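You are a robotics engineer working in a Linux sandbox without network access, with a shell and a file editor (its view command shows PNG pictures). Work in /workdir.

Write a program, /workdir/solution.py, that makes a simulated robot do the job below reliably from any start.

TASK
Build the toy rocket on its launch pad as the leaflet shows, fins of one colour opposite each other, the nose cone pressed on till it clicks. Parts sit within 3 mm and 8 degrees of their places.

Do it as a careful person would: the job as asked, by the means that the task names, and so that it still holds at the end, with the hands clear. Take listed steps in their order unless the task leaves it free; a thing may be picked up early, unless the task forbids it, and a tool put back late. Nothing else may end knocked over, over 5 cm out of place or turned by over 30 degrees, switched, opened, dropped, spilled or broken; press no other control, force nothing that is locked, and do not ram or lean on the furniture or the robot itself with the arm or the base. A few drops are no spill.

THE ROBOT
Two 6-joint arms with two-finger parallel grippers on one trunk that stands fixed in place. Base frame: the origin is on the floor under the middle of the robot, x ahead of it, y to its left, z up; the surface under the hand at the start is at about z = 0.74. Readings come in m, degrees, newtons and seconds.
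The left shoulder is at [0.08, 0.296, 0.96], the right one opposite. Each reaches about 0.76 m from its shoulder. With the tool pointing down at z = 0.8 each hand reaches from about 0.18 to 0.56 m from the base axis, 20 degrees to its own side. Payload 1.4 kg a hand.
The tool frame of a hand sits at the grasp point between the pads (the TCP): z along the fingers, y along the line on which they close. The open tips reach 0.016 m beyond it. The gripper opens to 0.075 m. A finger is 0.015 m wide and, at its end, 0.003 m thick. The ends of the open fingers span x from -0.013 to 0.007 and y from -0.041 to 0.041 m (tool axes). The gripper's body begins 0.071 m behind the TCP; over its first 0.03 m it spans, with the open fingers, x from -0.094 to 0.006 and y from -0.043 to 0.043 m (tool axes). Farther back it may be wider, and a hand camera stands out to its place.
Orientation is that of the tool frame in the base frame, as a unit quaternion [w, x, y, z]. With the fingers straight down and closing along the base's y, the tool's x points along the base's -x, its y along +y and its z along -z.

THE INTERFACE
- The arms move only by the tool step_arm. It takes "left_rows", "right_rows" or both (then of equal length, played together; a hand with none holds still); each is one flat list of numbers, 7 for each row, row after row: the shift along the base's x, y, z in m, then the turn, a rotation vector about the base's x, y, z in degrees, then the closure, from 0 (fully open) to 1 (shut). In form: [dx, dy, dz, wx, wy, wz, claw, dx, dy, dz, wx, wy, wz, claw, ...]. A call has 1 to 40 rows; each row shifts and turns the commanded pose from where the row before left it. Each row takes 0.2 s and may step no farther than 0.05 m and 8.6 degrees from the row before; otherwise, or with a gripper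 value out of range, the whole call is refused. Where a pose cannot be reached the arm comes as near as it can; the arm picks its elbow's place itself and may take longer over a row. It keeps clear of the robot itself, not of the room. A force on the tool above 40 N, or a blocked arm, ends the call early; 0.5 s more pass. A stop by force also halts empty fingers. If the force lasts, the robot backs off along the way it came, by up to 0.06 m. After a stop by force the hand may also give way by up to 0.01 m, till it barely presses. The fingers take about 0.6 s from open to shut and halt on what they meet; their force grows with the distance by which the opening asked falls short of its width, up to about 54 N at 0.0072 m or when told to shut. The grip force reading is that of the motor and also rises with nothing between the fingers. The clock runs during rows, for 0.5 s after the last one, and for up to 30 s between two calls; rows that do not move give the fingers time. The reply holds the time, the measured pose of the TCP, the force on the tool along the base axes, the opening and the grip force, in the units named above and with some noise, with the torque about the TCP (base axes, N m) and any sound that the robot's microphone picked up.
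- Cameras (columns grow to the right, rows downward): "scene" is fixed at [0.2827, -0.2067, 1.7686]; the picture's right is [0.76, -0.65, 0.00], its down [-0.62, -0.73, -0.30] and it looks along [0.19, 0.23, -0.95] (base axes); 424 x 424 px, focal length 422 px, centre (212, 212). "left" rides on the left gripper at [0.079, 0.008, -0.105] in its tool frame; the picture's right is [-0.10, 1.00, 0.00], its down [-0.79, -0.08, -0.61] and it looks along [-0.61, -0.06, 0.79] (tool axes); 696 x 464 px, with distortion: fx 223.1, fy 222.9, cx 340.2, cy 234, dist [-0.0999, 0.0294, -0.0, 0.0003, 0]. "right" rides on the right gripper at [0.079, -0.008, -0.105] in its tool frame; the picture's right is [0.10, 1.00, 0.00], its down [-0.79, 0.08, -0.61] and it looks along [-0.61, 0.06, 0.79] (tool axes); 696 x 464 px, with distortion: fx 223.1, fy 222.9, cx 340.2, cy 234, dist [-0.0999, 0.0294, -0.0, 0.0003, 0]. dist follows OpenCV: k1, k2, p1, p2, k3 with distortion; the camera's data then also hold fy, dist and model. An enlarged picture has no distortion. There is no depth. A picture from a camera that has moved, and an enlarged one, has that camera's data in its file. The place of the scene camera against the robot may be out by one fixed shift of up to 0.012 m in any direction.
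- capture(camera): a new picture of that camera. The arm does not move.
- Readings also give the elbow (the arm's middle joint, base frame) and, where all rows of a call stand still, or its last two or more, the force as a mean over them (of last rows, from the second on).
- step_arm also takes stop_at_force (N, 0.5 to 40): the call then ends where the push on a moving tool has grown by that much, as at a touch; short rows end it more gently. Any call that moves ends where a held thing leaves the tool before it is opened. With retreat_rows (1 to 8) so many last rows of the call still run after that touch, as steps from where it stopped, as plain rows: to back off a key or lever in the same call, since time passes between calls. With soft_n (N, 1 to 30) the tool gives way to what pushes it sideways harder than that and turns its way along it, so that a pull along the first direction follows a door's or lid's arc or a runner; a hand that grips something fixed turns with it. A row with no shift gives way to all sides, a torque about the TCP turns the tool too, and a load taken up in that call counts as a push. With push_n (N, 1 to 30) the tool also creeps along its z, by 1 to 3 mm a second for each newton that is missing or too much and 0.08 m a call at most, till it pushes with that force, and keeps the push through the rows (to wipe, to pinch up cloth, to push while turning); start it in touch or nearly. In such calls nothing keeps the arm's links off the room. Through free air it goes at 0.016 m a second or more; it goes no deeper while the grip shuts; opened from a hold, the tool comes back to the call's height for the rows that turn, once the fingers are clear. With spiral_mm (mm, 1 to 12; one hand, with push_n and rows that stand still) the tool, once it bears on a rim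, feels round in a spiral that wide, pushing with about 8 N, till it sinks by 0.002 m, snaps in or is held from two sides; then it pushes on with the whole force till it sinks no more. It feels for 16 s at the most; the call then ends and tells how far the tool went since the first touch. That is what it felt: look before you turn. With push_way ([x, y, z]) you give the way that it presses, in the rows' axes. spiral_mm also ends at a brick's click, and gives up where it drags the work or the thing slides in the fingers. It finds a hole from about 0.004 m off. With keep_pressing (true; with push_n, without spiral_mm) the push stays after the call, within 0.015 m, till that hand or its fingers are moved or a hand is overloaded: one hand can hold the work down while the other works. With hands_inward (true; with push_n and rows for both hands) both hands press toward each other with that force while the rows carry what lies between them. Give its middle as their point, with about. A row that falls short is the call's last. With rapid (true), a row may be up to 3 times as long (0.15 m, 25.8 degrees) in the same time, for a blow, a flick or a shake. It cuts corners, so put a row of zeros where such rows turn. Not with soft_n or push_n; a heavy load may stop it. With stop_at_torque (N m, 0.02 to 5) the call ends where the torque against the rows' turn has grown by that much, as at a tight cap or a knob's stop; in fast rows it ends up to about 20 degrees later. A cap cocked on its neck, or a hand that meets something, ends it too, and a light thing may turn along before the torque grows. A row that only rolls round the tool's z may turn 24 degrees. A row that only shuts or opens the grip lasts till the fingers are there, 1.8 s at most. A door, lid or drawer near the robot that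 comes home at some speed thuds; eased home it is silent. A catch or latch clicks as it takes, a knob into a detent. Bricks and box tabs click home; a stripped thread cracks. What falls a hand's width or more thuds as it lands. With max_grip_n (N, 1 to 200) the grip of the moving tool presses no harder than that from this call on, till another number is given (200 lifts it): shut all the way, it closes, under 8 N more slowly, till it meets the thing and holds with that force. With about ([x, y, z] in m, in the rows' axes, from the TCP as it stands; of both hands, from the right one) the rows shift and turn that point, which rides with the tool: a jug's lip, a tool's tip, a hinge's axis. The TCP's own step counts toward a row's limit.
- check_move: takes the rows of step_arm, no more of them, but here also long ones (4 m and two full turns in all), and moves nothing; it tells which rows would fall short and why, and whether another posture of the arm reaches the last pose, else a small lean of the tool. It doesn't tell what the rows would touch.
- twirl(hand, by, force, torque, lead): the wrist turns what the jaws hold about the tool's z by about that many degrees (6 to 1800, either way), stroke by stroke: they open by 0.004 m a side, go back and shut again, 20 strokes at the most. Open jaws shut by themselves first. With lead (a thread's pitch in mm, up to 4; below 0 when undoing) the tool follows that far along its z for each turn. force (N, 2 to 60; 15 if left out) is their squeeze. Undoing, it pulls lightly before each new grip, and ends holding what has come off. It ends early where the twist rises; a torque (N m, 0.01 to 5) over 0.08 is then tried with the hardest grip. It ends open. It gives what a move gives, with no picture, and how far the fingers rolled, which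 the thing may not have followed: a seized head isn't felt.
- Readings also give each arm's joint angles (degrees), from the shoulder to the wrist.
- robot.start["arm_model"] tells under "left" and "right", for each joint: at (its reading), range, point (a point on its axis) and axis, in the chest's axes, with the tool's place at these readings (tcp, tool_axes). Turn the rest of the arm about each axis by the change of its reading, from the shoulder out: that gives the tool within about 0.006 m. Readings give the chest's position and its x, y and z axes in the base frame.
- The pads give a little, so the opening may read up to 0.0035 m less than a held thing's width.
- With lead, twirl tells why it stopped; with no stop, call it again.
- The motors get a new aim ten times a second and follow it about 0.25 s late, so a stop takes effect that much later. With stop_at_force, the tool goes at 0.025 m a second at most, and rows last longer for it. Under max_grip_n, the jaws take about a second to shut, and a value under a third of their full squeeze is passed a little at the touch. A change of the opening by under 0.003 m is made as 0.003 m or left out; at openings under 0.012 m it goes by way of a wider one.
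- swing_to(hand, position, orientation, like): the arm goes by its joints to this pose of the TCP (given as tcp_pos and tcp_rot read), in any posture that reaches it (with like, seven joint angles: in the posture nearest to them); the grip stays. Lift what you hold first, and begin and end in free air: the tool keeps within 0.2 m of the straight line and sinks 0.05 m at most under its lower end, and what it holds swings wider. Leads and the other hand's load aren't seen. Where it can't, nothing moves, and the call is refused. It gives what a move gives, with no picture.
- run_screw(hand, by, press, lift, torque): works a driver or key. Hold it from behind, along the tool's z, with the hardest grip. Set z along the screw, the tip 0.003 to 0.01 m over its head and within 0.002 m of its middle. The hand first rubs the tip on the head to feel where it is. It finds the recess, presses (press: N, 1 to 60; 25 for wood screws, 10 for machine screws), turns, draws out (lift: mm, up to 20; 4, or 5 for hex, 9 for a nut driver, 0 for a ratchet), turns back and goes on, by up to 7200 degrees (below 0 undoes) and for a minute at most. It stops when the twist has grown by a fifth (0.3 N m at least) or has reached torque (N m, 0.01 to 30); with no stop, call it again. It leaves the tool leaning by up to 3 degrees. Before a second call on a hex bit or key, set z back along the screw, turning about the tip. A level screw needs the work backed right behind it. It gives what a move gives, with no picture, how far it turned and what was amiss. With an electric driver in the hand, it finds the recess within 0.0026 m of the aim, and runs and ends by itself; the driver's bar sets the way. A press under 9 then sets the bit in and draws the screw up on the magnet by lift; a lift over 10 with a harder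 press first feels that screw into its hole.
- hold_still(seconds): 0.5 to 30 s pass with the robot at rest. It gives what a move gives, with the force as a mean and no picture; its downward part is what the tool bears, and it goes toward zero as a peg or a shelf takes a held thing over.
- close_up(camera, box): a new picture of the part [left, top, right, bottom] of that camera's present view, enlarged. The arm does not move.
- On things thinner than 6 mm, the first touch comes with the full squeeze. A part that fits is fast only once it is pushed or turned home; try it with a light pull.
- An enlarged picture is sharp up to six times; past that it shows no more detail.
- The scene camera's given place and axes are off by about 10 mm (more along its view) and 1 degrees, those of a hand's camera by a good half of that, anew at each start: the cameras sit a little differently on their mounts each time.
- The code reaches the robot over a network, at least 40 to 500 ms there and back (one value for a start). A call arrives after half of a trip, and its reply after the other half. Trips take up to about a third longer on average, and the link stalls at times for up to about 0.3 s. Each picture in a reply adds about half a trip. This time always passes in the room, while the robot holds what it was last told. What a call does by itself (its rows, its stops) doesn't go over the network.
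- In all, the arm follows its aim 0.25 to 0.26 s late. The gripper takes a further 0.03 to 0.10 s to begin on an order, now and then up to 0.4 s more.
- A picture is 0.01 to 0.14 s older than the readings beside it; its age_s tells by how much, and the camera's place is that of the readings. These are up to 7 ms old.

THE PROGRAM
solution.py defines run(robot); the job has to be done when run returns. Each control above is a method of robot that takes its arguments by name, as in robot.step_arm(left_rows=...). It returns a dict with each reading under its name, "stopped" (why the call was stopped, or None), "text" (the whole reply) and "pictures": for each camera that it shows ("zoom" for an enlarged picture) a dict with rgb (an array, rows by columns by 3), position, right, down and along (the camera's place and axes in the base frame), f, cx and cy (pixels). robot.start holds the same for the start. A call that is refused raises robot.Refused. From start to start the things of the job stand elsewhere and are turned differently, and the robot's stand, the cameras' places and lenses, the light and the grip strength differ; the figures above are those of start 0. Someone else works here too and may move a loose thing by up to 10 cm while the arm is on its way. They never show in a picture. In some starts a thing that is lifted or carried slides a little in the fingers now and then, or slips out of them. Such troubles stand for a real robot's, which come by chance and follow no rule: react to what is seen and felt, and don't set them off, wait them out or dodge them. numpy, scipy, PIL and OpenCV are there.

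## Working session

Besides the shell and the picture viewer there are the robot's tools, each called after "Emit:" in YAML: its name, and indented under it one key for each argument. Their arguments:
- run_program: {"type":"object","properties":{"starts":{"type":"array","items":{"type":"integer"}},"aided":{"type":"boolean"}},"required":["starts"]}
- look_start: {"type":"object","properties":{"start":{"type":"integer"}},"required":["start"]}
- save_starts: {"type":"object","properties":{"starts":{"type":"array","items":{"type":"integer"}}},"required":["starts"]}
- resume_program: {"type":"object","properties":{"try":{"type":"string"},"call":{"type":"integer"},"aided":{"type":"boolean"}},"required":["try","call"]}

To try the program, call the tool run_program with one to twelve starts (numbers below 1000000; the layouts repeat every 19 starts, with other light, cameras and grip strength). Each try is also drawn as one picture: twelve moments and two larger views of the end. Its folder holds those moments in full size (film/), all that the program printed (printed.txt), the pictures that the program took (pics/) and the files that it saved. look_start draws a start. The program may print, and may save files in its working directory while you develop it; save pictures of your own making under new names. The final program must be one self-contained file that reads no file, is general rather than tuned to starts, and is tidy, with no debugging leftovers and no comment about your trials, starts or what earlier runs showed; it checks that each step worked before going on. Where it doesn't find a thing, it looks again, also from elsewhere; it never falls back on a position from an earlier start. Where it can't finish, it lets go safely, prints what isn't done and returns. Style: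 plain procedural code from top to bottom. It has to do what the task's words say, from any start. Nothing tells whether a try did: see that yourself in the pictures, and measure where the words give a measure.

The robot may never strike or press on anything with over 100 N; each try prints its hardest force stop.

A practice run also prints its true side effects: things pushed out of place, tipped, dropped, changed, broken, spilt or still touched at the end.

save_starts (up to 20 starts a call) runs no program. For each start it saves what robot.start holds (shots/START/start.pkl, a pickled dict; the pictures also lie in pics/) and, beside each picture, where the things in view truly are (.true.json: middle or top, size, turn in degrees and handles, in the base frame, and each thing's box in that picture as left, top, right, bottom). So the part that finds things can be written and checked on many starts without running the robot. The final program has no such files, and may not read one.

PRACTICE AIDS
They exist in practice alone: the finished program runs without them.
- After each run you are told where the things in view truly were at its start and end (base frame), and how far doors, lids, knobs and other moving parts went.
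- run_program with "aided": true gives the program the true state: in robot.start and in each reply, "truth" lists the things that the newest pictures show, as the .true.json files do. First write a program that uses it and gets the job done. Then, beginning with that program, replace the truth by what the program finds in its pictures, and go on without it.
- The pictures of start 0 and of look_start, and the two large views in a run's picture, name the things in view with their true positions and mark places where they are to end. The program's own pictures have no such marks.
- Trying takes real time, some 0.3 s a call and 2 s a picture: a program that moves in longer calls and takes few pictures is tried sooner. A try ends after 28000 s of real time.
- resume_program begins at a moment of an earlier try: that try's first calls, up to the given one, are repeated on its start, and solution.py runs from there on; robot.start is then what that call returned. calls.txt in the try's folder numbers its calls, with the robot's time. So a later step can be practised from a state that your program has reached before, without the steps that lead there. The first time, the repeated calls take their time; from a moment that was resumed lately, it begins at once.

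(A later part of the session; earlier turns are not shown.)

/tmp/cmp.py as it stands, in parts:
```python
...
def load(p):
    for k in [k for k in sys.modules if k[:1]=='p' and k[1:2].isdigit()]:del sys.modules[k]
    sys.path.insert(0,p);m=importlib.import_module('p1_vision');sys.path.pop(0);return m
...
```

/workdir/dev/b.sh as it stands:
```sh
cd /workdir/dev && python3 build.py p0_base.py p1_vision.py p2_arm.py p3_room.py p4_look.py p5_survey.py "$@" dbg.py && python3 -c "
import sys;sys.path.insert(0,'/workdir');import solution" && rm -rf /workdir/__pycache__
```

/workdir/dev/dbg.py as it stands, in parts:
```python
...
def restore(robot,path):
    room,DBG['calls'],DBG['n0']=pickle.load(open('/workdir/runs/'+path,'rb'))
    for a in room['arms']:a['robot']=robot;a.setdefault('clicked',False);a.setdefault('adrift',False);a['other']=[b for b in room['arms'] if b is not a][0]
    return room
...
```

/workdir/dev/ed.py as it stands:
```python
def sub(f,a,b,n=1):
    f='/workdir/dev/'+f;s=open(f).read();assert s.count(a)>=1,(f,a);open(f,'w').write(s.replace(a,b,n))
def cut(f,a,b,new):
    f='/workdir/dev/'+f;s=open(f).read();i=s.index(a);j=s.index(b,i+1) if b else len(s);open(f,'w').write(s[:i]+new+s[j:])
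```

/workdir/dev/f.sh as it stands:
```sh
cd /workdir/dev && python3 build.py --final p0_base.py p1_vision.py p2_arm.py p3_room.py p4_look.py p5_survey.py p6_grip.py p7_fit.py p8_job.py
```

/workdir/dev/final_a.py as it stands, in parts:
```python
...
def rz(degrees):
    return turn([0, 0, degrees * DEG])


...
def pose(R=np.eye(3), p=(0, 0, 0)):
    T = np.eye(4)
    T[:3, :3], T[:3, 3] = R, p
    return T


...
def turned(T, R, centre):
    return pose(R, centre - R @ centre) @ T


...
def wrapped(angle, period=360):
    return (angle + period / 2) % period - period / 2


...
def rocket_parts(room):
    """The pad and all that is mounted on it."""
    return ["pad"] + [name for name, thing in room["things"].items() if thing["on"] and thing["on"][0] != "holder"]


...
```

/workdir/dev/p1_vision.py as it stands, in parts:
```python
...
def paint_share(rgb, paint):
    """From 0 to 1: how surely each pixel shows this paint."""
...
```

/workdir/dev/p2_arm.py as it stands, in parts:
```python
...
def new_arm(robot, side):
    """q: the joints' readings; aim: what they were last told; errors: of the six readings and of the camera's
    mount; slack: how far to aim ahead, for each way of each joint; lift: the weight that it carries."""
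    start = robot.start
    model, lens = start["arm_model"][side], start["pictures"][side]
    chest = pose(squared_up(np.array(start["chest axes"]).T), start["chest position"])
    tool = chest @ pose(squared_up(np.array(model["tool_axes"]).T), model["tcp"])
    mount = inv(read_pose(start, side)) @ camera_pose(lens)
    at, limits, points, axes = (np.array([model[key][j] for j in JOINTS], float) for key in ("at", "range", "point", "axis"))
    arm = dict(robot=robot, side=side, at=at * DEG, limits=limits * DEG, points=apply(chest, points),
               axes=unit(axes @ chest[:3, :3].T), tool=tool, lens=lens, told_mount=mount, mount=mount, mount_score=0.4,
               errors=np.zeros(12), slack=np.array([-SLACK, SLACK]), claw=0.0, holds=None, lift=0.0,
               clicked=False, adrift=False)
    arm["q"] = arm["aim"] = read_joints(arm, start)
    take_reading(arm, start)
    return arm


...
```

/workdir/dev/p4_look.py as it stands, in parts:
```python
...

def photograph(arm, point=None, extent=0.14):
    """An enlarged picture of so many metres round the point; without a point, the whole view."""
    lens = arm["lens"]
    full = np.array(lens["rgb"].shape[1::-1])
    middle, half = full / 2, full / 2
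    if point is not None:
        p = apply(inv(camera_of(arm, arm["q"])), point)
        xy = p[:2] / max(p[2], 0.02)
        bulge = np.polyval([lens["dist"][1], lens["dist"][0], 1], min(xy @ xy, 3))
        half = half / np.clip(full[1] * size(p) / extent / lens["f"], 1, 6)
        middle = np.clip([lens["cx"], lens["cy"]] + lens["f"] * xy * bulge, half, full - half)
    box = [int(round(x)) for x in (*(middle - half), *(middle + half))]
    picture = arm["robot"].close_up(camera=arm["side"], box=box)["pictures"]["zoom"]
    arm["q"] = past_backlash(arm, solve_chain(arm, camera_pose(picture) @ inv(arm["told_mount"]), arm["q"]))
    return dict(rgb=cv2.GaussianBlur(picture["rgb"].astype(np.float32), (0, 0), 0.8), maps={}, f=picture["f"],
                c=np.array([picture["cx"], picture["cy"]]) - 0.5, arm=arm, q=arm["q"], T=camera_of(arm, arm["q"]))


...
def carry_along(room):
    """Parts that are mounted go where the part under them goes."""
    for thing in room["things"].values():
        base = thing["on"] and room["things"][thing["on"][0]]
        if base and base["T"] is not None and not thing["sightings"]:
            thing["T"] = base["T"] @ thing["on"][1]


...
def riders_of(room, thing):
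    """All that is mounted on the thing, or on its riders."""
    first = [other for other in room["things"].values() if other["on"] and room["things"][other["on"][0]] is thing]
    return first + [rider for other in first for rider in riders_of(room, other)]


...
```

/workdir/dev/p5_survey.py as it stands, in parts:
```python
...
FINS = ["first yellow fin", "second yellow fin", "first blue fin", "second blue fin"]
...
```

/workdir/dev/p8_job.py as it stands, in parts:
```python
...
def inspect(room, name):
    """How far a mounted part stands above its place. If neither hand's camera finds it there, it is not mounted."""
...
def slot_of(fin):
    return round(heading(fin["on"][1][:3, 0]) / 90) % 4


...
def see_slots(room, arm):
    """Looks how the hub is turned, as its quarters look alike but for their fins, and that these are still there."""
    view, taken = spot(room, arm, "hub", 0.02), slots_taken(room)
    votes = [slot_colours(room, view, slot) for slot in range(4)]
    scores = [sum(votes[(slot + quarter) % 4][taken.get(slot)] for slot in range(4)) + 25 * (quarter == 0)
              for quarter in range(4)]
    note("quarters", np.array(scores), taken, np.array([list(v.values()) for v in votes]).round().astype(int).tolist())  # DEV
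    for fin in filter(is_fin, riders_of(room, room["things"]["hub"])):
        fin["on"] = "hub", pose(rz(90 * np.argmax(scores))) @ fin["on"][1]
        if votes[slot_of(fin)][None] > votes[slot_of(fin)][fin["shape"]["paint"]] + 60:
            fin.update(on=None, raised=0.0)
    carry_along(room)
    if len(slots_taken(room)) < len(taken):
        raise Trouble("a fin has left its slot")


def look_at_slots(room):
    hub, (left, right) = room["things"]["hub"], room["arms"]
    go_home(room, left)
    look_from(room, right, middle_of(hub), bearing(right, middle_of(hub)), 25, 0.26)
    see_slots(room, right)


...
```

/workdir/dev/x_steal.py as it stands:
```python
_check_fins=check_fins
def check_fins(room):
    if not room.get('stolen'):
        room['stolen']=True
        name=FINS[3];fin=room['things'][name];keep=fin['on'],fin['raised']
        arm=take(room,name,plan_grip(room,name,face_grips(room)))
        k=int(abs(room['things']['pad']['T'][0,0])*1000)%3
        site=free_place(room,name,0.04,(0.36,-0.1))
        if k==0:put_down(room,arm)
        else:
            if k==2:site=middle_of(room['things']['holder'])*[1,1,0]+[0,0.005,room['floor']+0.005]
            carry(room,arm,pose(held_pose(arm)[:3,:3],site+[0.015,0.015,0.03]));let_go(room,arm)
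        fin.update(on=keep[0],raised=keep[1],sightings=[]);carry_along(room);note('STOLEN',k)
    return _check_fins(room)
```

View /workdir/dev/a.png

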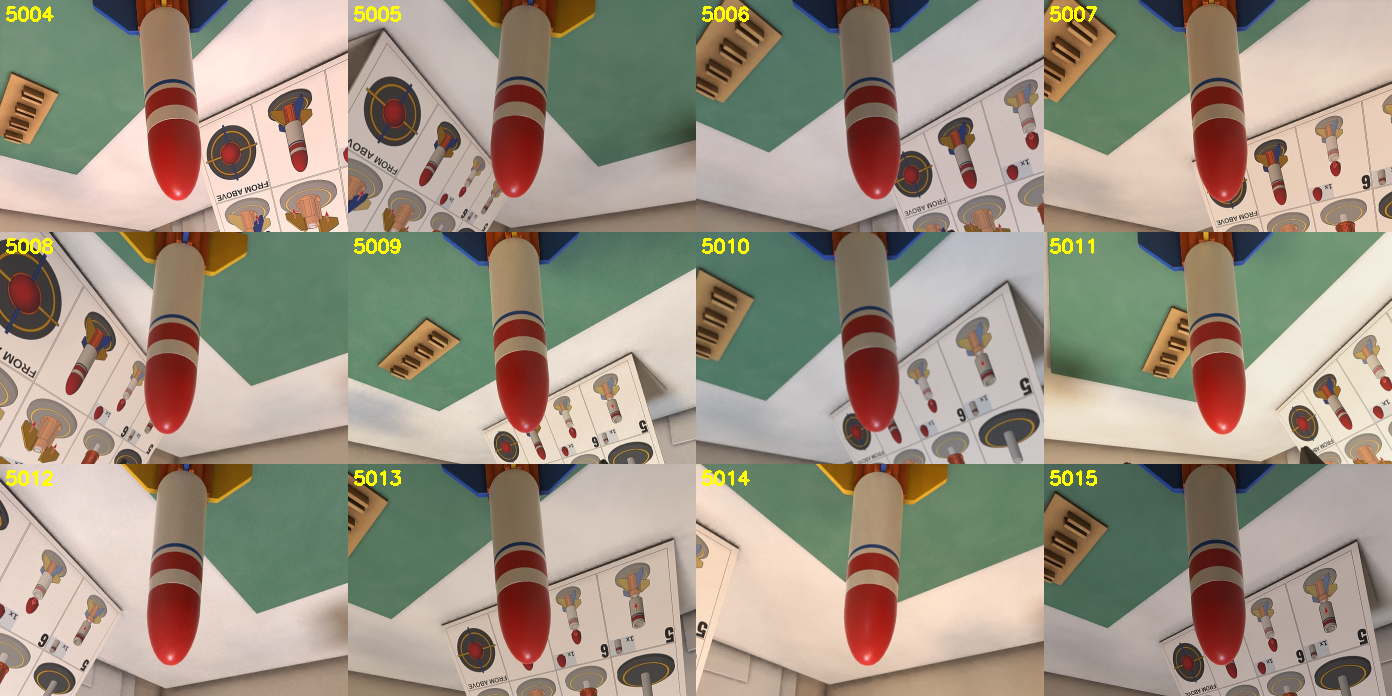

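View /workdir/runs/036_start5008/film.png

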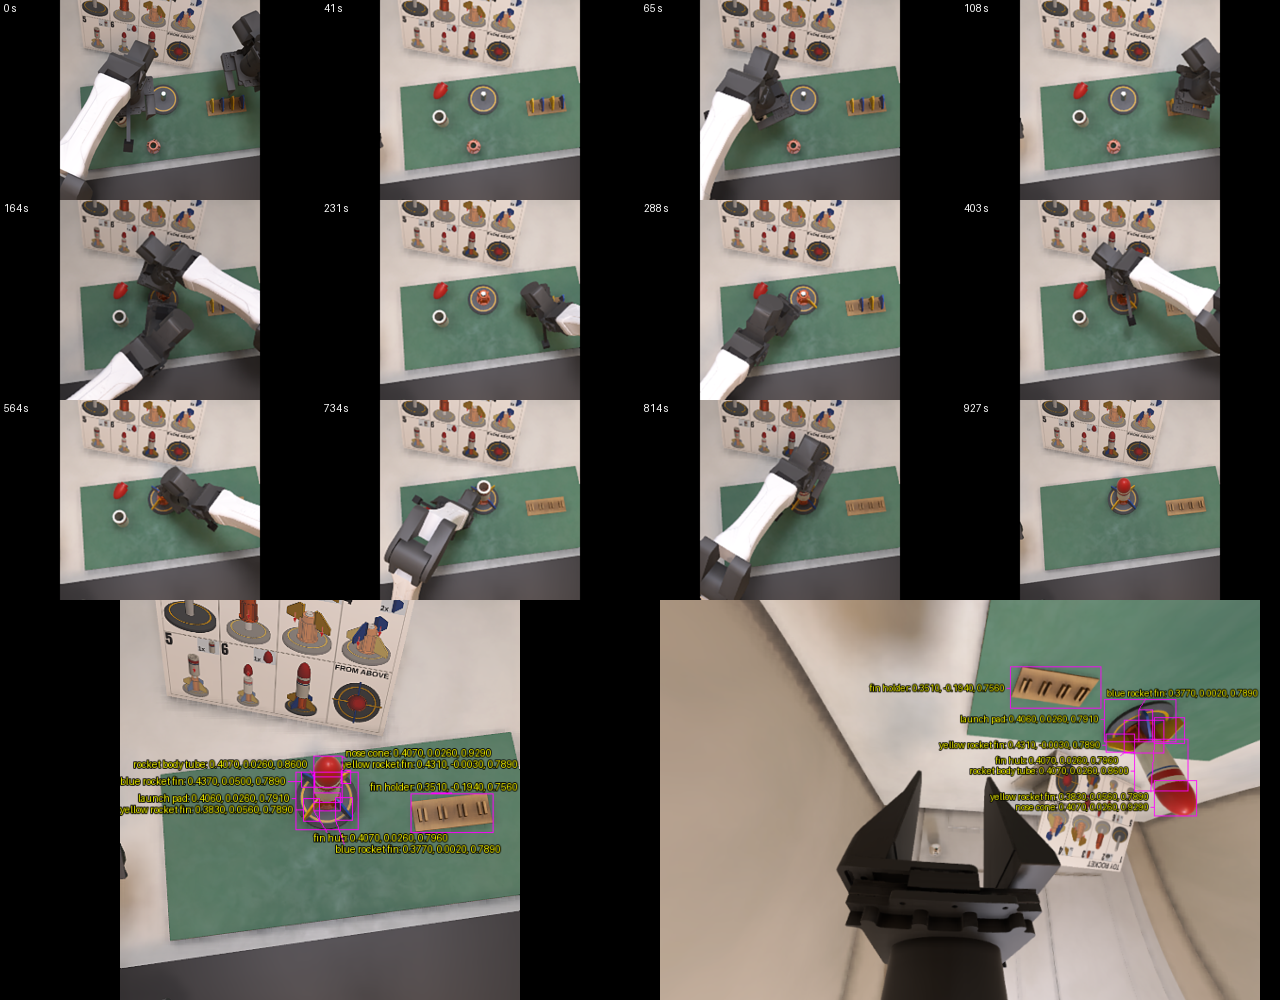

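Emit:
run_program:
  starts: [760000,760001,760002,760003,760004,760005,760006]

```text
start 760000: the program ran to its end; ended at 3022 s after 1162 calls; force stops 0; side effects: none; picture: runs/037_start760000/film.png
truly, at the start (base frame, m): launch pad middle [0.506, 0.139, 0.791], turned -101.0 degrees; fin hub middle [0.334, 0.049, 0.782], turned 176.0 degrees; yellow rocket fin middle [0.432, -0.074, 0.775], turned 178.0 degrees; blue rocket fin middle [0.431, -0.11, 0.775], turned 178.0 degrees; yellow rocket fin middle [0.43, -0.146, 0.775], turned 178.0 degrees; blue rocket fin middle [0.428, -0.182, 0.775], turned 178.0 degrees; rocket body tube middle [0.505, 0.363, 0.796], turned -22.0 degrees; nose cone middle [0.331, 0.306, 0.769], turned -128.0 degrees; green project board middle [0.426, 0.062, 0.744], turned -92.0 degrees; fin holder middle [0.429, -0.128, 0.756], turned -92.0 degrees
truly, at the end (base frame, m): launch pad middle [0.437, 0.049, 0.791], turned -115.0 degrees; fin hub middle [0.437, 0.05, 0.796], turned 44.0 degrees; yellow rocket fin middle [0.465, 0.075, 0.789], turned 42.0 degrees; blue rocket fin middle [0.411, 0.078, 0.789], turned 130.0 degrees; yellow rocket fin middle [0.409, 0.024, 0.789], turned -137.0 degrees; blue rocket fin middle [0.463, 0.022, 0.789], turned -47.0 degrees; rocket body tube middle [0.437, 0.05, 0.86], turned -71.0 degrees; nose cone middle [0.437, 0.05, 0.929], turned 159.0 degrees; fin holder middle [0.428, -0.129, 0.756], turned -92.0 degrees; green project board middle [0.426, 0.062, 0.744], turned -92.0 degrees
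Trouble: a fin has left its slot
Trouble: a fin has left its slot
Trouble: can't find the second yellow fin
Trouble: the second yellow fin is not where it was
Trouble: the second yellow fin is not where it was
The rocket is built.

start 760001: the program ran to its end; ended at 891 s after 492 calls; force stops 0; side effects: none; picture: runs/037_start760001/film.png
truly, at the start (base frame, m): launch pad middle [0.567, 0.044, 0.791], turned 43.0 degrees; fin hub middle [0.353, 0.013, 0.782], turned -172.0 degrees; yellow rocket fin middle [0.445, -0.087, 0.775], turned -178.0 degrees; blue rocket fin middle [0.447, -0.123, 0.775], turned -178.0 degrees; yellow rocket fin middle [0.448, -0.159, 0.775], turned -178.0 degrees; blue rocket fin middle [0.449, -0.195, 0.775], turned -178.0 degrees; rocket body tube middle [0.435, 0.268, 0.796], turned 91.0 degrees; nose cone middle [0.464, 0.199, 0.769], turned -78.0 degrees; fin holder middle [0.445, -0.141, 0.756], turned -88.0 degrees; green project board middle [0.428, 0.048, 0.744], turned -88.0 degrees
truly, at the end (base frame, m): launch pad middle [0.452, 0.052, 0.791], turned 30.0 degrees; fin hub middle [0.451, 0.052, 0.796], turned 133.0 degrees; yellow rocket fin middle [0.425, 0.08, 0.789], turned 133.0 degrees; blue rocket fin middle [0.479, 0.079, 0.789], turned 44.0 degrees; yellow rocket fin middle [0.477, 0.024, 0.789], turned -47.0 degrees; blue rocket fin middle [0.423, 0.026, 0.789], turned -137.0 degrees; rocket body tube middle [0.451, 0.052, 0.86], turned 62.0 degrees; nose cone middle [0.451, 0.052, 0.929], turned 172.0 degrees; fin holder middle [0.445, -0.144, 0.756], turned -88.0 degrees; green project board middle [0.428, 0.048, 0.744], turned -88.0 degrees
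The rocket is built.

start 760002: the program ran to its end; ended at 931 s after 520 calls; force stops 0; side effects: none; picture: runs/037_start760002/film.png
truly, at the start (base frame, m): launch pad middle [0.535, -0.082, 0.79], turned 103.0 degrees; fin hub middle [0.355, 0.069, 0.782], turned -153.0 degrees; yellow rocket fin middle [0.382, -0.179, 0.775], turned 179.0 degrees; blue rocket fin middle [0.382, -0.215, 0.775], turned 179.0 degrees; yellow rocket fin middle [0.381, -0.251, 0.775], turned 179.0 degrees; blue rocket fin middle [0.38, -0.287, 0.775], turned 179.0 degrees; rocket body tube middle [0.393, 0.152, 0.796], turned 149.0 degrees; nose cone middle [0.494, 0.232, 0.769], turned -176.0 degrees; fin holder middle [0.379, -0.233, 0.756], turned -91.0 degrees; green project board middle [0.373, -0.043, 0.744], turned -91.0 degrees
truly, at the end (base frame, m): launch pad middle [0.427, -0.022, 0.791], turned 111.0 degrees; fin hub middle [0.428, -0.022, 0.796], turned -52.0 degrees; yellow rocket fin middle [0.451, -0.052, 0.789], turned -52.0 degrees; blue rocket fin middle [0.458, 0.001, 0.789], turned 38.0 degrees; yellow rocket fin middle [0.404, 0.008, 0.789], turned 128.0 degrees; blue rocket fin middle [0.398, -0.046, 0.789], turned -142.0 degrees; rocket body tube middle [0.428, -0.022, 0.86], turned 130.0 degrees; nose cone middle [0.428, -0.022, 0.929], turned 176.0 degrees; fin holder middle [0.38, -0.232, 0.756], turned -91.0 degrees; green project board middle [0.373, -0.043, 0.744], turned -91.0 degrees
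Trouble: the right arm was stopped in row 9 (right hand): the held thing left the tool; the commanded pose is now the measured one
Trouble: the left arm was stopped in row 5 (left hand): the held thing left the tool; the commanded pose is now the measured one
The rocket is built.

start 760003: the program ran to its end; ended at 778 s after 439 calls; force stops 0; side effects: none; picture: runs/037_start760003/film.png
truly, at the start (base frame, m): launch pad middle [0.498, 0.081, 0.791], turned -169.0 degrees; fin hub middle [0.324, 0.008, 0.782], turned -105.0 degrees; yellow rocket fin middle [0.433, -0.07, 0.775], turned -177.0 degrees; blue rocket fin middle [0.435, -0.106, 0.775], turned -177.0 degrees; yellow rocket fin middle [0.437, -0.142, 0.775], turned -177.0 degrees; blue rocket fin middle [0.439, -0.178, 0.775], turned -177.0 degrees; rocket body tube middle [0.531, 0.229, 0.796], turned -167.0 degrees; nose cone middle [0.326, 0.287, 0.769], turned 157.0 degrees; green project board middle [0.413, 0.065, 0.744], turned -87.0 degrees; fin holder middle [0.434, -0.124, 0.756], turned -87.0 degrees; rocket leaflet middle [0.694, 0.007, 0.873], turned -90.0 degrees
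truly, at the end (base frame, m): launch pad middle [0.442, 0.068, 0.791], turned -164.0 degrees; fin hub middle [0.442, 0.068, 0.796], turned 134.0 degrees; yellow rocket fin middle [0.415, 0.095, 0.789], turned 134.0 degrees; blue rocket fin middle [0.469, 0.094, 0.789], turned 44.0 degrees; yellow rocket fin middle [0.468, 0.041, 0.789], turned -46.0 degrees; blue rocket fin middle [0.414, 0.042, 0.789], turned -136.0 degrees; rocket body tube middle [0.441, 0.068, 0.86], turned 169.0 degrees; nose cone middle [0.441, 0.068, 0.929], turned 179.0 degrees; fin holder middle [0.434, -0.123, 0.756], turned -87.0 degrees; green project board middle [0.413, 0.065, 0.744], turned -87.0 degrees
The rocket is built.

start 760004: the program ran to its end; ended at 1147 s after 540 calls; force stops 0; side effects: none; picture: runs/037_start760004/film.png
truly, at the start (base frame, m): launch pad middle [0.483, 0.041, 0.791], turned -8.0 degrees; fin hub middle [0.335, 0.088, 0.782], turned -108.0 degrees; yellow rocket fin middle [0.359, -0.092, 0.775], turned -179.0 degrees; blue rocket fin middle [0.36, -0.128, 0.775], turned -179.0 degrees; yellow rocket fin middle [0.36, -0.164, 0.775], turned -179.0 degrees; blue rocket fin middle [0.361, -0.2, 0.775], turned -179.0 degrees; rocket body tube middle [0.378, 0.359, 0.796], turned -31.0 degrees; nose cone middle [0.477, 0.164, 0.769], turned -20.0 degrees; fin holder middle [0.358, -0.146, 0.756], turned -89.0 degrees; green project board middle [0.346, 0.044, 0.744], turned -89.0 degrees; rocket leaflet middle [0.744, -0.021, 0.873], turned -82.0 degrees
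truly, at the end (base frame, m): launch pad middle [0.43, 0.025, 0.791], turned -6.0 degrees; fin hub middle [0.43, 0.025, 0.796], turned 129.0 degrees; yellow rocket fin middle [0.406, 0.054, 0.789], turned 129.0 degrees; blue rocket fin middle [0.46, 0.049, 0.789], turned 39.0 degrees; yellow rocket fin middle [0.455, -0.005, 0.789], turned -51.0 degrees; blue rocket fin middle [0.401, 0.001, 0.789], turned -141.0 degrees; rocket body tube middle [0.43, 0.025, 0.86], turned -81.0 degrees; nose cone middle [0.43, 0.025, 0.929], turned 129.0 degrees; fin holder middle [0.358, -0.137, 0.756], turned -88.0 degrees; green project board middle [0.346, 0.044, 0.744], turned -89.0 degrees
Trouble: the cone won't go onto the tube
The rocket is built.

start 760005: the program ran to its end; ended at 805 s after 426 calls; force stops 0; side effects: none; picture: runs/037_start760005/film.png
truly, at the start (base frame, m): launch pad middle [0.556, 0.097, 0.791], turned 170.0 degrees; fin hub middle [0.383, 0.175, 0.782], turned 36.0 degrees; yellow rocket fin middle [0.493, -0.041, 0.775], turned -178.0 degrees; blue rocket fin middle [0.494, -0.077, 0.775], turned -178.0 degrees; yellow rocket fin middle [0.496, -0.113, 0.775], turned -178.0 degrees; blue rocket fin middle [0.497, -0.149, 0.775], turned -178.0 degrees; rocket body tube middle [0.594, 0.284, 0.796], turned -5.0 degrees; nose cone middle [0.422, 0.299, 0.769], turned -84.0 degrees; green project board middle [0.476, 0.094, 0.744], turned -88.0 degrees; fin holder middle [0.493, -0.095, 0.756], turned -88.0 degrees
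truly, at the end (base frame, m): launch pad middle [0.391, 0.049, 0.791], turned 150.0 degrees; fin hub middle [0.391, 0.049, 0.796], turned -44.0 degrees; yellow rocket fin middle [0.364, 0.076, 0.789], turned 136.0 degrees; blue rocket fin middle [0.418, 0.077, 0.789], turned 46.0 degrees; yellow rocket fin middle [0.419, 0.023, 0.789], turned -44.0 degrees; blue rocket fin middle [0.365, 0.022, 0.789], turned -134.0 degrees; rocket body tube middle [0.392, 0.049, 0.86], turned -44.0 degrees; nose cone middle [0.392, 0.049, 0.929], turned 165.0 degrees; green project board middle [0.476, 0.094, 0.744], turned -88.0 degrees; fin holder middle [0.493, -0.096, 0.756], turned -88.0 degrees
The rocket is built.

start 760006: the program ran to its end; ended at 1010 s after 479 calls; force stops 0; side effects: none; picture: runs/037_start760006/film.png
truly, at the start (base frame, m): launch pad middle [0.513, 0.099, 0.791], turned -104.0 degrees; fin hub middle [0.325, 0.187, 0.782], turned -128.0 degrees; yellow rocket fin middle [0.415, -0.042, 0.775], turned 178.0 degrees; blue rocket fin middle [0.414, -0.078, 0.775], turned 178.0 degrees; yellow rocket fin middle [0.412, -0.114, 0.775], turned 178.0 degrees; blue rocket fin middle [0.411, -0.149, 0.775], turned 178.0 degrees; rocket body tube middle [0.349, 0.261, 0.796], turned 58.0 degrees; nose cone middle [0.44, 0.273, 0.769], turned -105.0 degrees; green project board middle [0.409, 0.095, 0.744], turned -92.0 degrees; fin holder middle [0.411, -0.095, 0.756], turned -92.0 degrees
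truly, at the end (base frame, m): launch pad middle [0.395, 0.069, 0.791], turned -121.0 degrees; fin hub middle [0.394, 0.068, 0.796], turned 136.0 degrees; yellow rocket fin middle [0.367, 0.095, 0.789], turned 136.0 degrees; blue rocket fin middle [0.421, 0.096, 0.789], turned 46.0 degrees; yellow rocket fin middle [0.421, 0.042, 0.789], turned -44.0 degrees; blue rocket fin middle [0.368, 0.041, 0.789], turned -134.0 degrees; rocket body tube middle [0.395, 0.069, 0.86], turned 30.0 degrees; nose cone middle [0.395, 0.069, 0.929], turned 94.0 degrees; green project board middle [0.409, 0.095, 0.744], turned -92.0 degrees; fin holder middle [0.411, -0.097, 0.756], turned -91.0 degrees
Trouble: the left arm was stopped in row 8 (left hand): the held thing left the tool; the commanded pose is now the measured one
The rocket is built.
```

View /workdir/runs/037_start760000/film.png

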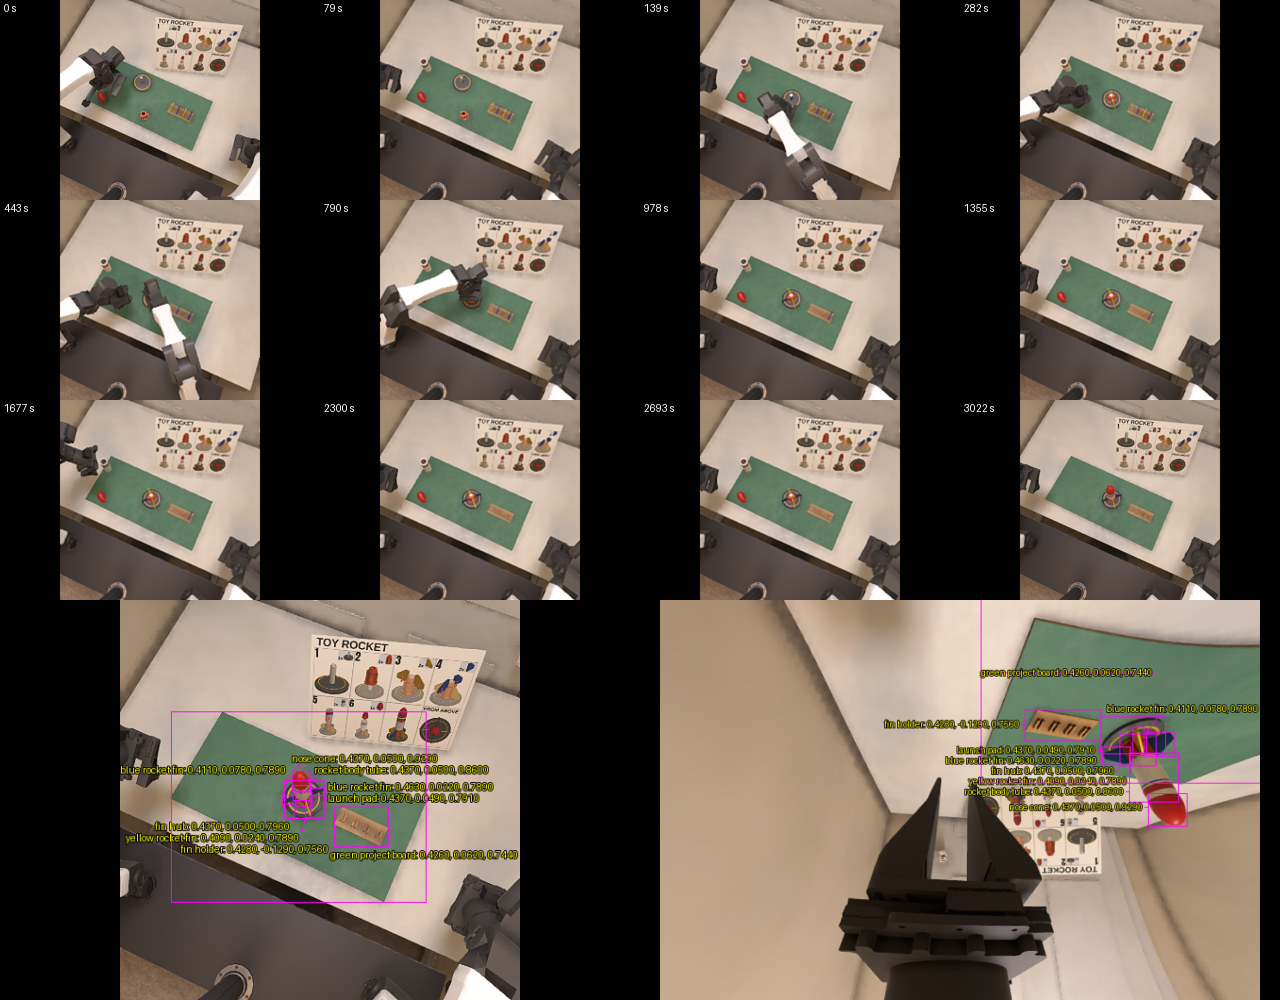

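```bash
cd /workdir/runs/037_start760000 && ls pics/*_zoom.png | wc -l && ls pics | sed -n '1,8p' && python3 - <<'EOF'
L=[l.split() for l in open('calls.txt')]
Z=[(int(l[0]),float(l[1])) for l in L if l[3]=='close_up']
print(len(Z));print([(i+1,c,int(t)) for i,(c,t) in enumerate(Z)][50::12])
EOF
```

```text
494
000_left.json
000_left.png
000_right.json
000_right.png
000_scene.json
000_scene.png
005_zoom.json
005_zoom.png
494
[(51, 99, 176), (63, 141, 252), (75, 201, 367), (87, 255, 474), (99, 293, 553), (111, 309, 614), (123, 325, 665), (135, 340, 718), (147, 359, 781), (159, 403, 867), (171, 444, 938), (183, 462, 971), (195, 478, 1065), (207, 494, 1158), (219, 510, 1248), (231, 528, 1342), (243, 547, 1375), (255, 567, 1419), (267, 581, 1517), (279, 599, 1613), (291, 614, 1698), (303, 631, 1772), (315, 683, 1900), (327, 731, 1989), (339, 786, 2093), (351, 810, 2154), (363, 827, 2214), (375, 843, 2266), (387, 861, 2320), (399, 906, 2448), (411, 924, 2496), (423, 940, 2546), (435, 956, 2591), (447, 974, 2642), (459, 1013, 2748), (471, 1059, 2816), (483, 1104, 2911)]
```

```bash
cd /workdir/runs/037_start760000 && python3 - <<'EOF'
import cv2,glob,numpy as np
F=sorted(glob.glob('pics/*_zoom.png'),key=lambda f:int(f.split('/')[1].split('_')[0]))
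N=[86,87,88,89,90,91,92,93,172,173,174,175,176,177,178,179]
T=[]
for n in N:
    im=cv2.resize(cv2.imread(F[n-1]),(330,220),interpolation=cv2.INTER_AREA);cv2.putText(im,str(n),(5,20),0,.6,(0,255,255),2);T.append(im)
cv2.imwrite('/workdir/dev/a.png',np.vstack([np.hstack(T[i:i+4]) for i in range(0,16,4)]))
EOF
```

```text
(no output)
```

View /workdir/dev/a.png

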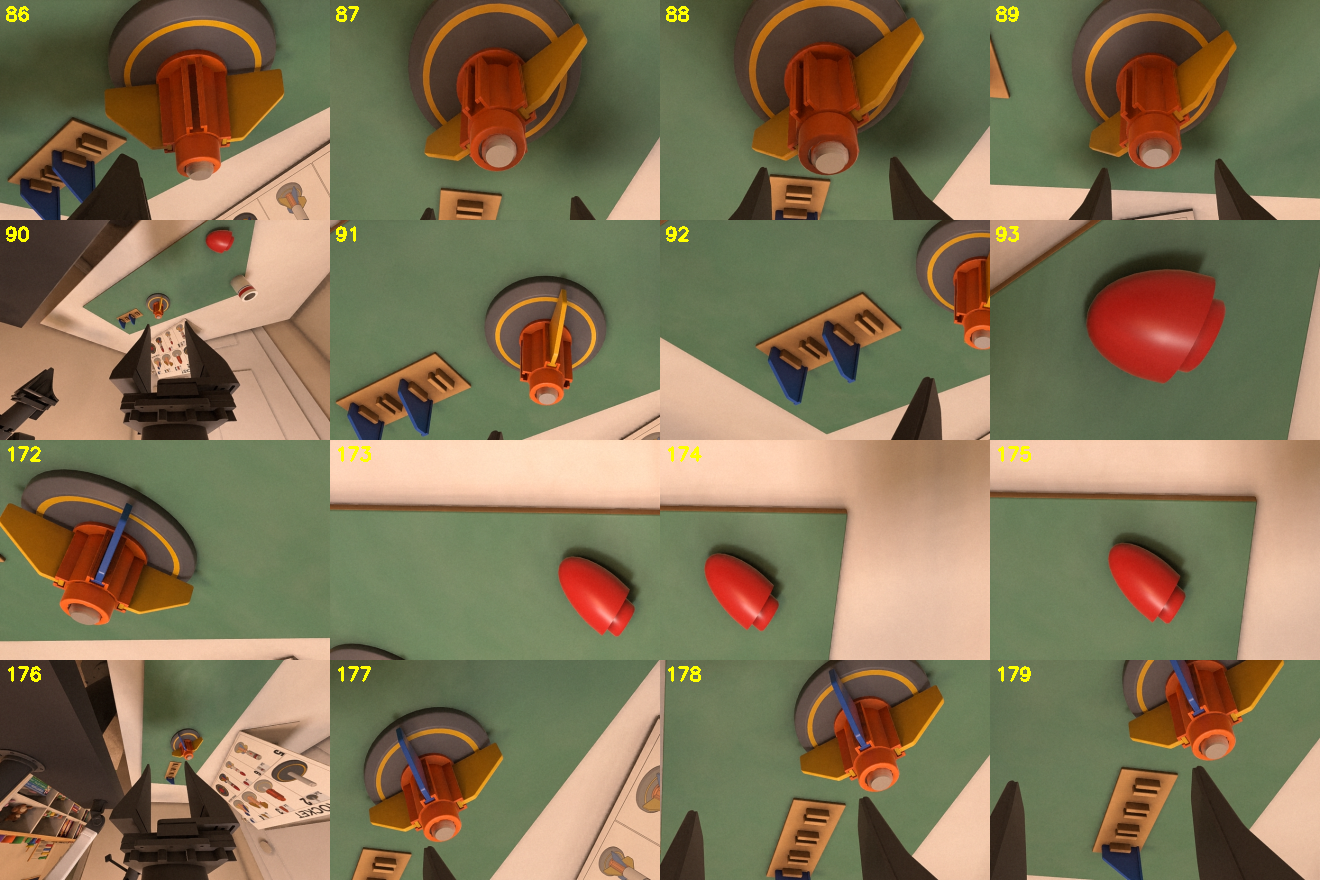

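```bash
cd /workdir/dev && grep -n "^PAINTS" -B2 -A32 p1_vision.py | cut -c1-170 | head -60; cat > o21.py <<'EOF'
import builtins,glob
builtins.note=builtins.shown=lambda *a:None
from p8_job import *
F=sorted(glob.glob('/workdir/runs/037_start760000/pics/*_zoom.png'),key=lambda f:int(f.split('/')[-1].split('_')[0]))
for n,pts in((89,[(205,80),(190,100),(115,135),(108,145),(150,85),(90,60)]),(86,[(135,110),(255,105),(190,110)]),(172,[(25,100),(170,155),(80,115)])):
    rgb=cv2.GaussianBlur(cv2.imread(F[n-1])[...,::-1].astype(np.float32),(0,0),.8);k=rgb.shape[1]/330
    hsv=cv2.cvtColor(rgb/255,cv2.COLOR_RGB2HSV);y=paint_share(rgb,'yellow')
    print(n,[(hsv[int(v*k),int(u*k)].round(2).tolist(),round(float(y[int(v*k),int(u*k)]),2)) for u,v in pts])
EOF
python3 o21.py | sed 's/\([0-9]\.[0-9][0-9]\)[0-9]*/\1/g'
```

```text
190-
191-# A paint's hue fades in, is sure, and fades out between the first four values; the last two do so for saturation.
192:PAINTS = {"orange": (6, 10, 25, 31, 0.38, 0.55), "red": (-22, -14, 7, 11, 0.38, 0.55),
193-          "yellow": (31, 37, 64, 74, 0.42, 0.58), "tan": (15, 21, 35, 41, 0.24, 0.34),
194-          "blue": (-175, -160, -115, -95, 0.22, 0.40), "green": (58, 75, 170, 185, 0.10, 0.20),
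195-          "gloss": (-30, -18, 14, 22, 0.22, 0.40)}  # gloss: the cone's red, which mirrors the room at its rim
196-
197-
198-def paint_share(rgb, paint):
199-    """From 0 to 1: how surely each pixel shows this paint."""
200-    if " or " in paint:
201-        return np.maximum(*(paint_share(rgb, one) for one in paint.split(" or ")))
202-    hue, sat, val = np.moveaxis(cv2.cvtColor(rgb.astype(np.float32), cv2.COLOR_RGB2HSV), -1, 0)
203-    if paint == "dark":
204-        return ramp(val, 100, 55) * ramp(sat, 0.6, 0.45)
205-    h0, h1, h2, h3, s0, s1 = PAINTS[paint]
206-    hue = (h1 + h2) / 2 + wrapped(hue - (h1 + h2) / 2)
207-    return ramp(hue, h0, h1) * ramp(hue, h3, h2) * ramp(sat, s0, s1) * ramp(sat * val, 6, 14)
208-
209-
210-def project(view, points):
211-    """The pixels at which the view shows these points."""
212-    q = apply(inv(view["T"]), points)
213-    return q[..., :2] / np.maximum(q[..., 2:], 0.005) * view["f"] + view["c"]
214-
215-
216-def ray(view, uv):
217-    """The direction in which this pixel looks."""
218-    return view["T"][:3, :3] @ unit(np.r_[(np.asarray(uv) - view["c"]) / view["f"], 1])
219-
220-
221-def blocked(solids, eye, points, far=1.0, slack=8e-5):
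222-    """Which of the rays from the eye to the points (or beyond) run into one of the solids."""
223-    hit = np.zeros(len(points), bool)
224-    for planes in solids:
89 [([32.40, 0.98, 0.57], 0.23), ([23.76, 0.95, 0.47], 0.0), ([32.74, 0.89, 0.5], 0.29), ([32.40, 0.87, 0.50], 0.23), ([15.47, 0.99, 0.47], 0.0), ([24.45, 0.31, 0.34], 0.0)]
86 [([32.63, 0.95, 0.43], 0.27), ([32.09, 0.94, 0.52], 0.18), ([17.29, 0.93, 0.56], 0.0)]
172 [([32.93, 0.93, 0.56], 0.32), ([33.56, 0.93, 0.52], 0.43), ([15.96, 0.93, 0.49], 0.0)]
```

```bash
cd /workdir/dev && head -c 500 ../runs/037_start760000/pics/005_zoom.json; echo; cat > o22.py <<'EOF'
import builtins,glob,json,pickle
builtins.note=builtins.shown=lambda *a:None
from p8_job import *
out={}
for d in sorted(glob.glob('/workdir/runs/02[5-9]_start*')+glob.glob('/workdir/runs/03[01567]_start*')):
    s=int(d.split('start')[1])
    F=sorted(glob.glob(d+'/pics/*_zoom.png'),key=lambda f:int(f.split('/')[-1].split('_')[0]))
    if s in out or len(F)<90:continue
    rec=dict(left=dict(wide=[],h=np.zeros(120)),right=dict(wide=[],h=np.zeros(120)))
    for f in F[:110]:
        j=json.load(open(f[:-3]+'json'));txt=json.dumps(j)
        side='left' if ('"left"' in txt and '"right":' in txt and j.get('camera',j.get('of',''))=='left') else None
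        if side is None:
            R=np.array(j['right']);side=j.get('camera') or j.get('of')
        if side not in rec:
            # tell the hands apart by where the camera is against the way it looks
            p,a=np.array(j['position']),np.array(j['along']);side='left' if p[1]>0.04 else 'right'
            if abs(p[1]-0.04)<0.06:continue
        rgb=cv2.imread(f)[::2,::2,::-1].astype(np.float32)
        if j['f']<240:rec[side]['wide'].append(f)
        hsv=cv2.cvtColor(cv2.GaussianBlur(rgb,(0,0),1)/255,cv2.COLOR_RGB2HSV);m=(hsv[...,1]>.7)&(hsv[...,2]>.2)
        rec[side]['h']+=np.histogram(wrapped(hsv[...,0][m]),120,(-40,80))[0]
    out[s]=rec
pickle.dump(out,open('cast.pkl','wb'));print(len(out))
EOF
time python3 o22.py
```

```text
{"position": [0.1714, 0.223, 1.1001], "right": [0.5031, 0.8635, 0.0341], "down": [0.459, -0.3004, 0.8362], "along": [0.7323, -0.405, -0.5475], "f": 630.9, "cx": 353.4, "cy": 277.9, "age_s": 0.029}
61
real	1m31.375s
user	1m16.508s
sys	0m6.421s
```

```bash
cd /workdir/dev && cat > o23.py <<'EOF'
import builtins,glob,json,pickle
builtins.note=builtins.shown=lambda *a:None
from p8_job import *
from scipy.ndimage import gaussian_filter1d
from scipy.signal import find_peaks
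np.set_printoptions(precision=2,suppress=True,linewidth=200)
C=pickle.load(open('cast.pkl','rb'));rows=[]
for s,rec in C.items():
    for side,r in rec.items():
        if not r['wide']:continue
        G=[];W=[]
        for f in r['wide'][:3]:
            rgb=cv2.GaussianBlur(cv2.imread(f)[...,::-1].astype(np.float32),(0,0),.8);g=paint_share(rgb,'green')>.5
            if g.sum()>1500:G.append(np.median(rgb[g],0))
        h=gaussian_filter1d(r['h'],.8);x=np.arange(120)-39.5
        pk=find_peaks(h,prominence=h.max()*.03)[0];y=[k for k in pk if x[k]>29];o=[k for k in pk if 9<x[k]<=29];rd=[k for k in pk if x[k]<=9]
        best=lambda L:x[max(L,key=lambda k:h[k])] if L else np.nan
        if G:rows.append([s,side=='left',G[0][0]/G[0][1],G[0][2]/G[0][1],np.ptp([g[0]/g[1] for g in G]),np.ptp([g[2]/g[1] for g in G]),best(y),best(o),best(rd)])
R=np.array(rows,float);pickle.dump(R,open('cast2.pkl','wb'));print(len(R))
print('pct R/G B/G spreadR spreadB yellow orange red');print(np.nanpercentile(R[:,2:],[0,5,25,50,75,95,100],axis=0))
print(R[np.argsort(np.nan_to_num(R[:,6],nan=99))][:8])
for k,n in((6,'yellow'),(7,'orange')):
    m=np.isfinite(R[:,k]);A=np.c_[np.log(R[m,2:4]),np.ones(m.sum())];c=np.linalg.lstsq(A,R[m,k],rcond=None)[0];print(n,c,'std',R[m,k].std(),'resid',(A@c-R[m,k]).std())
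EOF
python3 o23.py
```

```text
121
pct R/G B/G spreadR spreadB yellow orange red
[[ 0.66  0.73  0.    0.   31.5  16.5  -0.5 ]
 [ 0.7   0.77  0.    0.   34.5  17.5   1.5 ]
 [ 0.73  0.81  0.01  0.01 35.5  17.5   2.5 ]
 [ 0.74  0.83  0.01  0.01 36.5  17.5   2.5 ]
 [ 0.77  0.85  0.02  0.02 37.5  18.5   3.5 ]
 [ 0.8   0.88  0.03  0.03 39.5  18.5   4.5 ]
 [ 0.87  0.9   0.05  0.05 44.5  21.5   5.5 ]]
[[760000.        1.        0.87      0.73      0.02      0.02     31.5      16.5       4.5 ]
 [   223.        1.        0.8       0.77      0.01      0.01     33.5      17.5       3.5 ]
 [   213.        0.        0.79      0.8       0.02      0.01     34.5      17.5       3.5 ]
 [   119.        1.        0.77      0.78      0.01      0.03     34.5      17.5       3.5 ]
 [   225.        1.        0.81      0.82      0.02      0.01     34.5      17.5       2.5 ]
 [  5004.        1.        0.79      0.85      0.02      0.01     34.5      17.5       2.5 ]
 [   311.        1.        0.81      0.78      0.03      0.01     34.5      17.5       4.5 ]
 [   119.        0.        0.8       0.77      0.01      0.02     34.5      17.5       3.5 ]]
yellow [-38.92  -7.03  24.25] std 1.6687667482948196 resid 0.9401290955604842
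orange [-15.    -9.58  11.86] std 0.6444161550286918 resid 0.47915623952166947
```

```bash
cd /workdir/dev && mkdir -p old/pre_tint && cp p[0-8]_*.py old/pre_tint/ && cat > /tmp/e.py <<'EOF'
from ed import *
sub('p1_vision.py','''          "gloss": (-30, -18, 14, 22, 0.22, 0.40)}  # gloss: the cone's red, which mirrors the room at its rim
''','''          "gloss": (-30, -18, 14, 22, 0.22, 0.40)}  # gloss: the cone's red, which mirrors the room at its rim
BOARD_COLOUR = np.array([0.74, 1, 0.83])  # the board's red, green and blue in the light that these values are for
''')
sub('p2_arm.py','''clicked=False, adrift=False)''','''clicked=False, adrift=False, casts=[])''')
sub('p4_look.py','''def photograph(arm, point=None, extent=0.14):''','''def balanced(arm, picture, whole):
    """The picture, smoothed and rid of the colour cast that the camera's whole views show on the green board."""
    rgb = cv2.GaussianBlur(picture["rgb"].astype(np.float32), (0, 0), 0.8)
    board = rgb[paint_share(rgb, "green") > 0.5] if whole else []
    if len(board) > 1500:
        colour = np.median(board, axis=0)
        arm["casts"].append(np.clip(colour / colour[1] / BOARD_COLOUR, 0.75, 1.3))
    return np.minimum(rgb / np.median(arm["casts"] or [np.ones(3)], axis=0), 255).astype(np.float32)


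def photograph(arm, point=None, extent=0.14):''')
sub('p4_look.py','''    return dict(rgb=cv2.GaussianBlur(picture["rgb"].astype(np.float32), (0, 0), 0.8), maps={}, f=picture["f"],
''','''    return dict(rgb=balanced(arm, picture, point is None), maps={}, f=picture["f"],
''')
cut('p8_job.py','''    for fin in filter(is_fin, riders_of(room, room["things"]["hub"])):
        fin["on"] = "hub"''','''def look_at_slots(room):''','''    fins = {name: room["things"][name] for name in FINS if name in rocket_parts(room)}
    for fin in fins.values():
        fin["on"] = "hub", pose(rz(90 * np.argmax(scores))) @ fin["on"][1]
    carry_along(room)
    for name, fin in fins.items():
        if votes[slot_of(fin)][None] > votes[slot_of(fin)][fin["shape"]["paint"]] + 60:
            inspect(room, name)


''')
sub('p8_job.py','''    """Looks how the hub is turned, as its quarters look alike but for their fins, and that these are still there."""''',
'''    """Looks how the hub is turned. Its quarters look alike but for their fins. One that seems gone is inspected."""''')
sub('dbg.py',"a.setdefault('adrift',False);","a.setdefault('adrift',False);a.setdefault('casts',[]);")
EOF
PYTHONPATH=. python3 /tmp/e.py && grep -n "def see_slots" -A24 p8_job.py | cut -c1-140 | grep -v DEV; cat > o24.py <<'EOF'
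import builtins,glob,json,pickle
builtins.note=builtins.shown=lambda *a:None
from p8_job import *
np.set_printoptions(precision=2,suppress=True,linewidth=200)
C=pickle.load(open('cast.pkl','rb'));arm=dict(casts=[])
for f in C[760000]['left']['wide'][:3]:balanced(arm,dict(rgb=cv2.imread(f)[...,::-1]),True)
print(np.array(arm['casts']))
F=sorted(glob.glob('/workdir/runs/037_start760000/pics/*_zoom.png'),key=lambda f:int(f.split('/')[-1].split('_')[0]))
for n,pts in((89,[(205,80),(115,135),(108,145),(150,85)]),(86,[(135,110),(255,105),(190,110)])):
    rgb=balanced(arm,dict(rgb=cv2.imread(F[n-1])[...,::-1]),False);k=rgb.shape[1]/330
    hsv=cv2.cvtColor(rgb/255,cv2.COLOR_RGB2HSV);y=paint_share(rgb,'yellow');o=paint_share(rgb,'orange')
    print(n,np.array([(hsv[int(v*k),int(u*k),0],y[int(v*k),int(u*k)],o[int(v*k),int(u*k)]) for u,v in pts]).ravel())
R=pickle.load(open('cast2.pkl','rb'));h=R[:,6]+38*np.log(R[:,2]/.74)
print('yellow hue after balance',np.nanpercentile(h,[0,5,50,95,100]))
EOF
python3 o24.py
```

```text
130:def see_slots(room, arm):
131-    """Looks how the hub is turned. Its quarters look alike but for their fins. One that seems gone is inspected."""
132-    view, taken = spot(room, arm, "hub", 0.02), slots_taken(room)
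133-    votes = [slot_colours(room, view, slot) for slot in range(4)]
134-    scores = [sum(votes[(slot + quarter) % 4][taken.get(slot)] for slot in range(4)) + 25 * (quarter == 0)
135-              for quarter in range(4)]
137-    fins = {name: room["things"][name] for name in FINS if name in rocket_parts(room)}
138-    for fin in fins.values():
139-        fin["on"] = "hub", pose(rz(90 * np.argmax(scores))) @ fin["on"][1]
140-    carry_along(room)
141-    for name, fin in fins.items():
142-        if votes[slot_of(fin)][None] > votes[slot_of(fin)][fin["shape"]["paint"]] + 60:
143-            inspect(room, name)
144-
145-
146-def look_at_slots(room):
147-    hub, (left, right) = room["things"]["hub"], room["arms"]
148-    go_home(room, left)
149-    look_from(room, right, middle_of(hub), bearing(right, middle_of(hub)), 25, 0.26)
150-    see_slots(room, right)
151-
152-
153-def slot_angle(room, slot):
154-    """How far the hub has to turn for this slot to face the right arm."""
[[1.18 1.   0.88]
 [1.16 1.   0.86]
 [1.17 1.   0.89]]
89 [37.96  1.    0.   38.66  1.    0.   38.37  1.    0.   18.06  0.    1.  ]
86 [38.31  1.    0.   37.69  1.    0.   20.05  0.    1.  ]
yellow hue after balance [35.25 35.93 37.22 38.55 41.32]
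```

```bash
cd /workdir/dev && sh b.sh p6_grip.py p7_fit.py p8_job.py x_steal.py && grep -n "^RESUME" ../solution.py
```

```text
2404:RESUME=None
```

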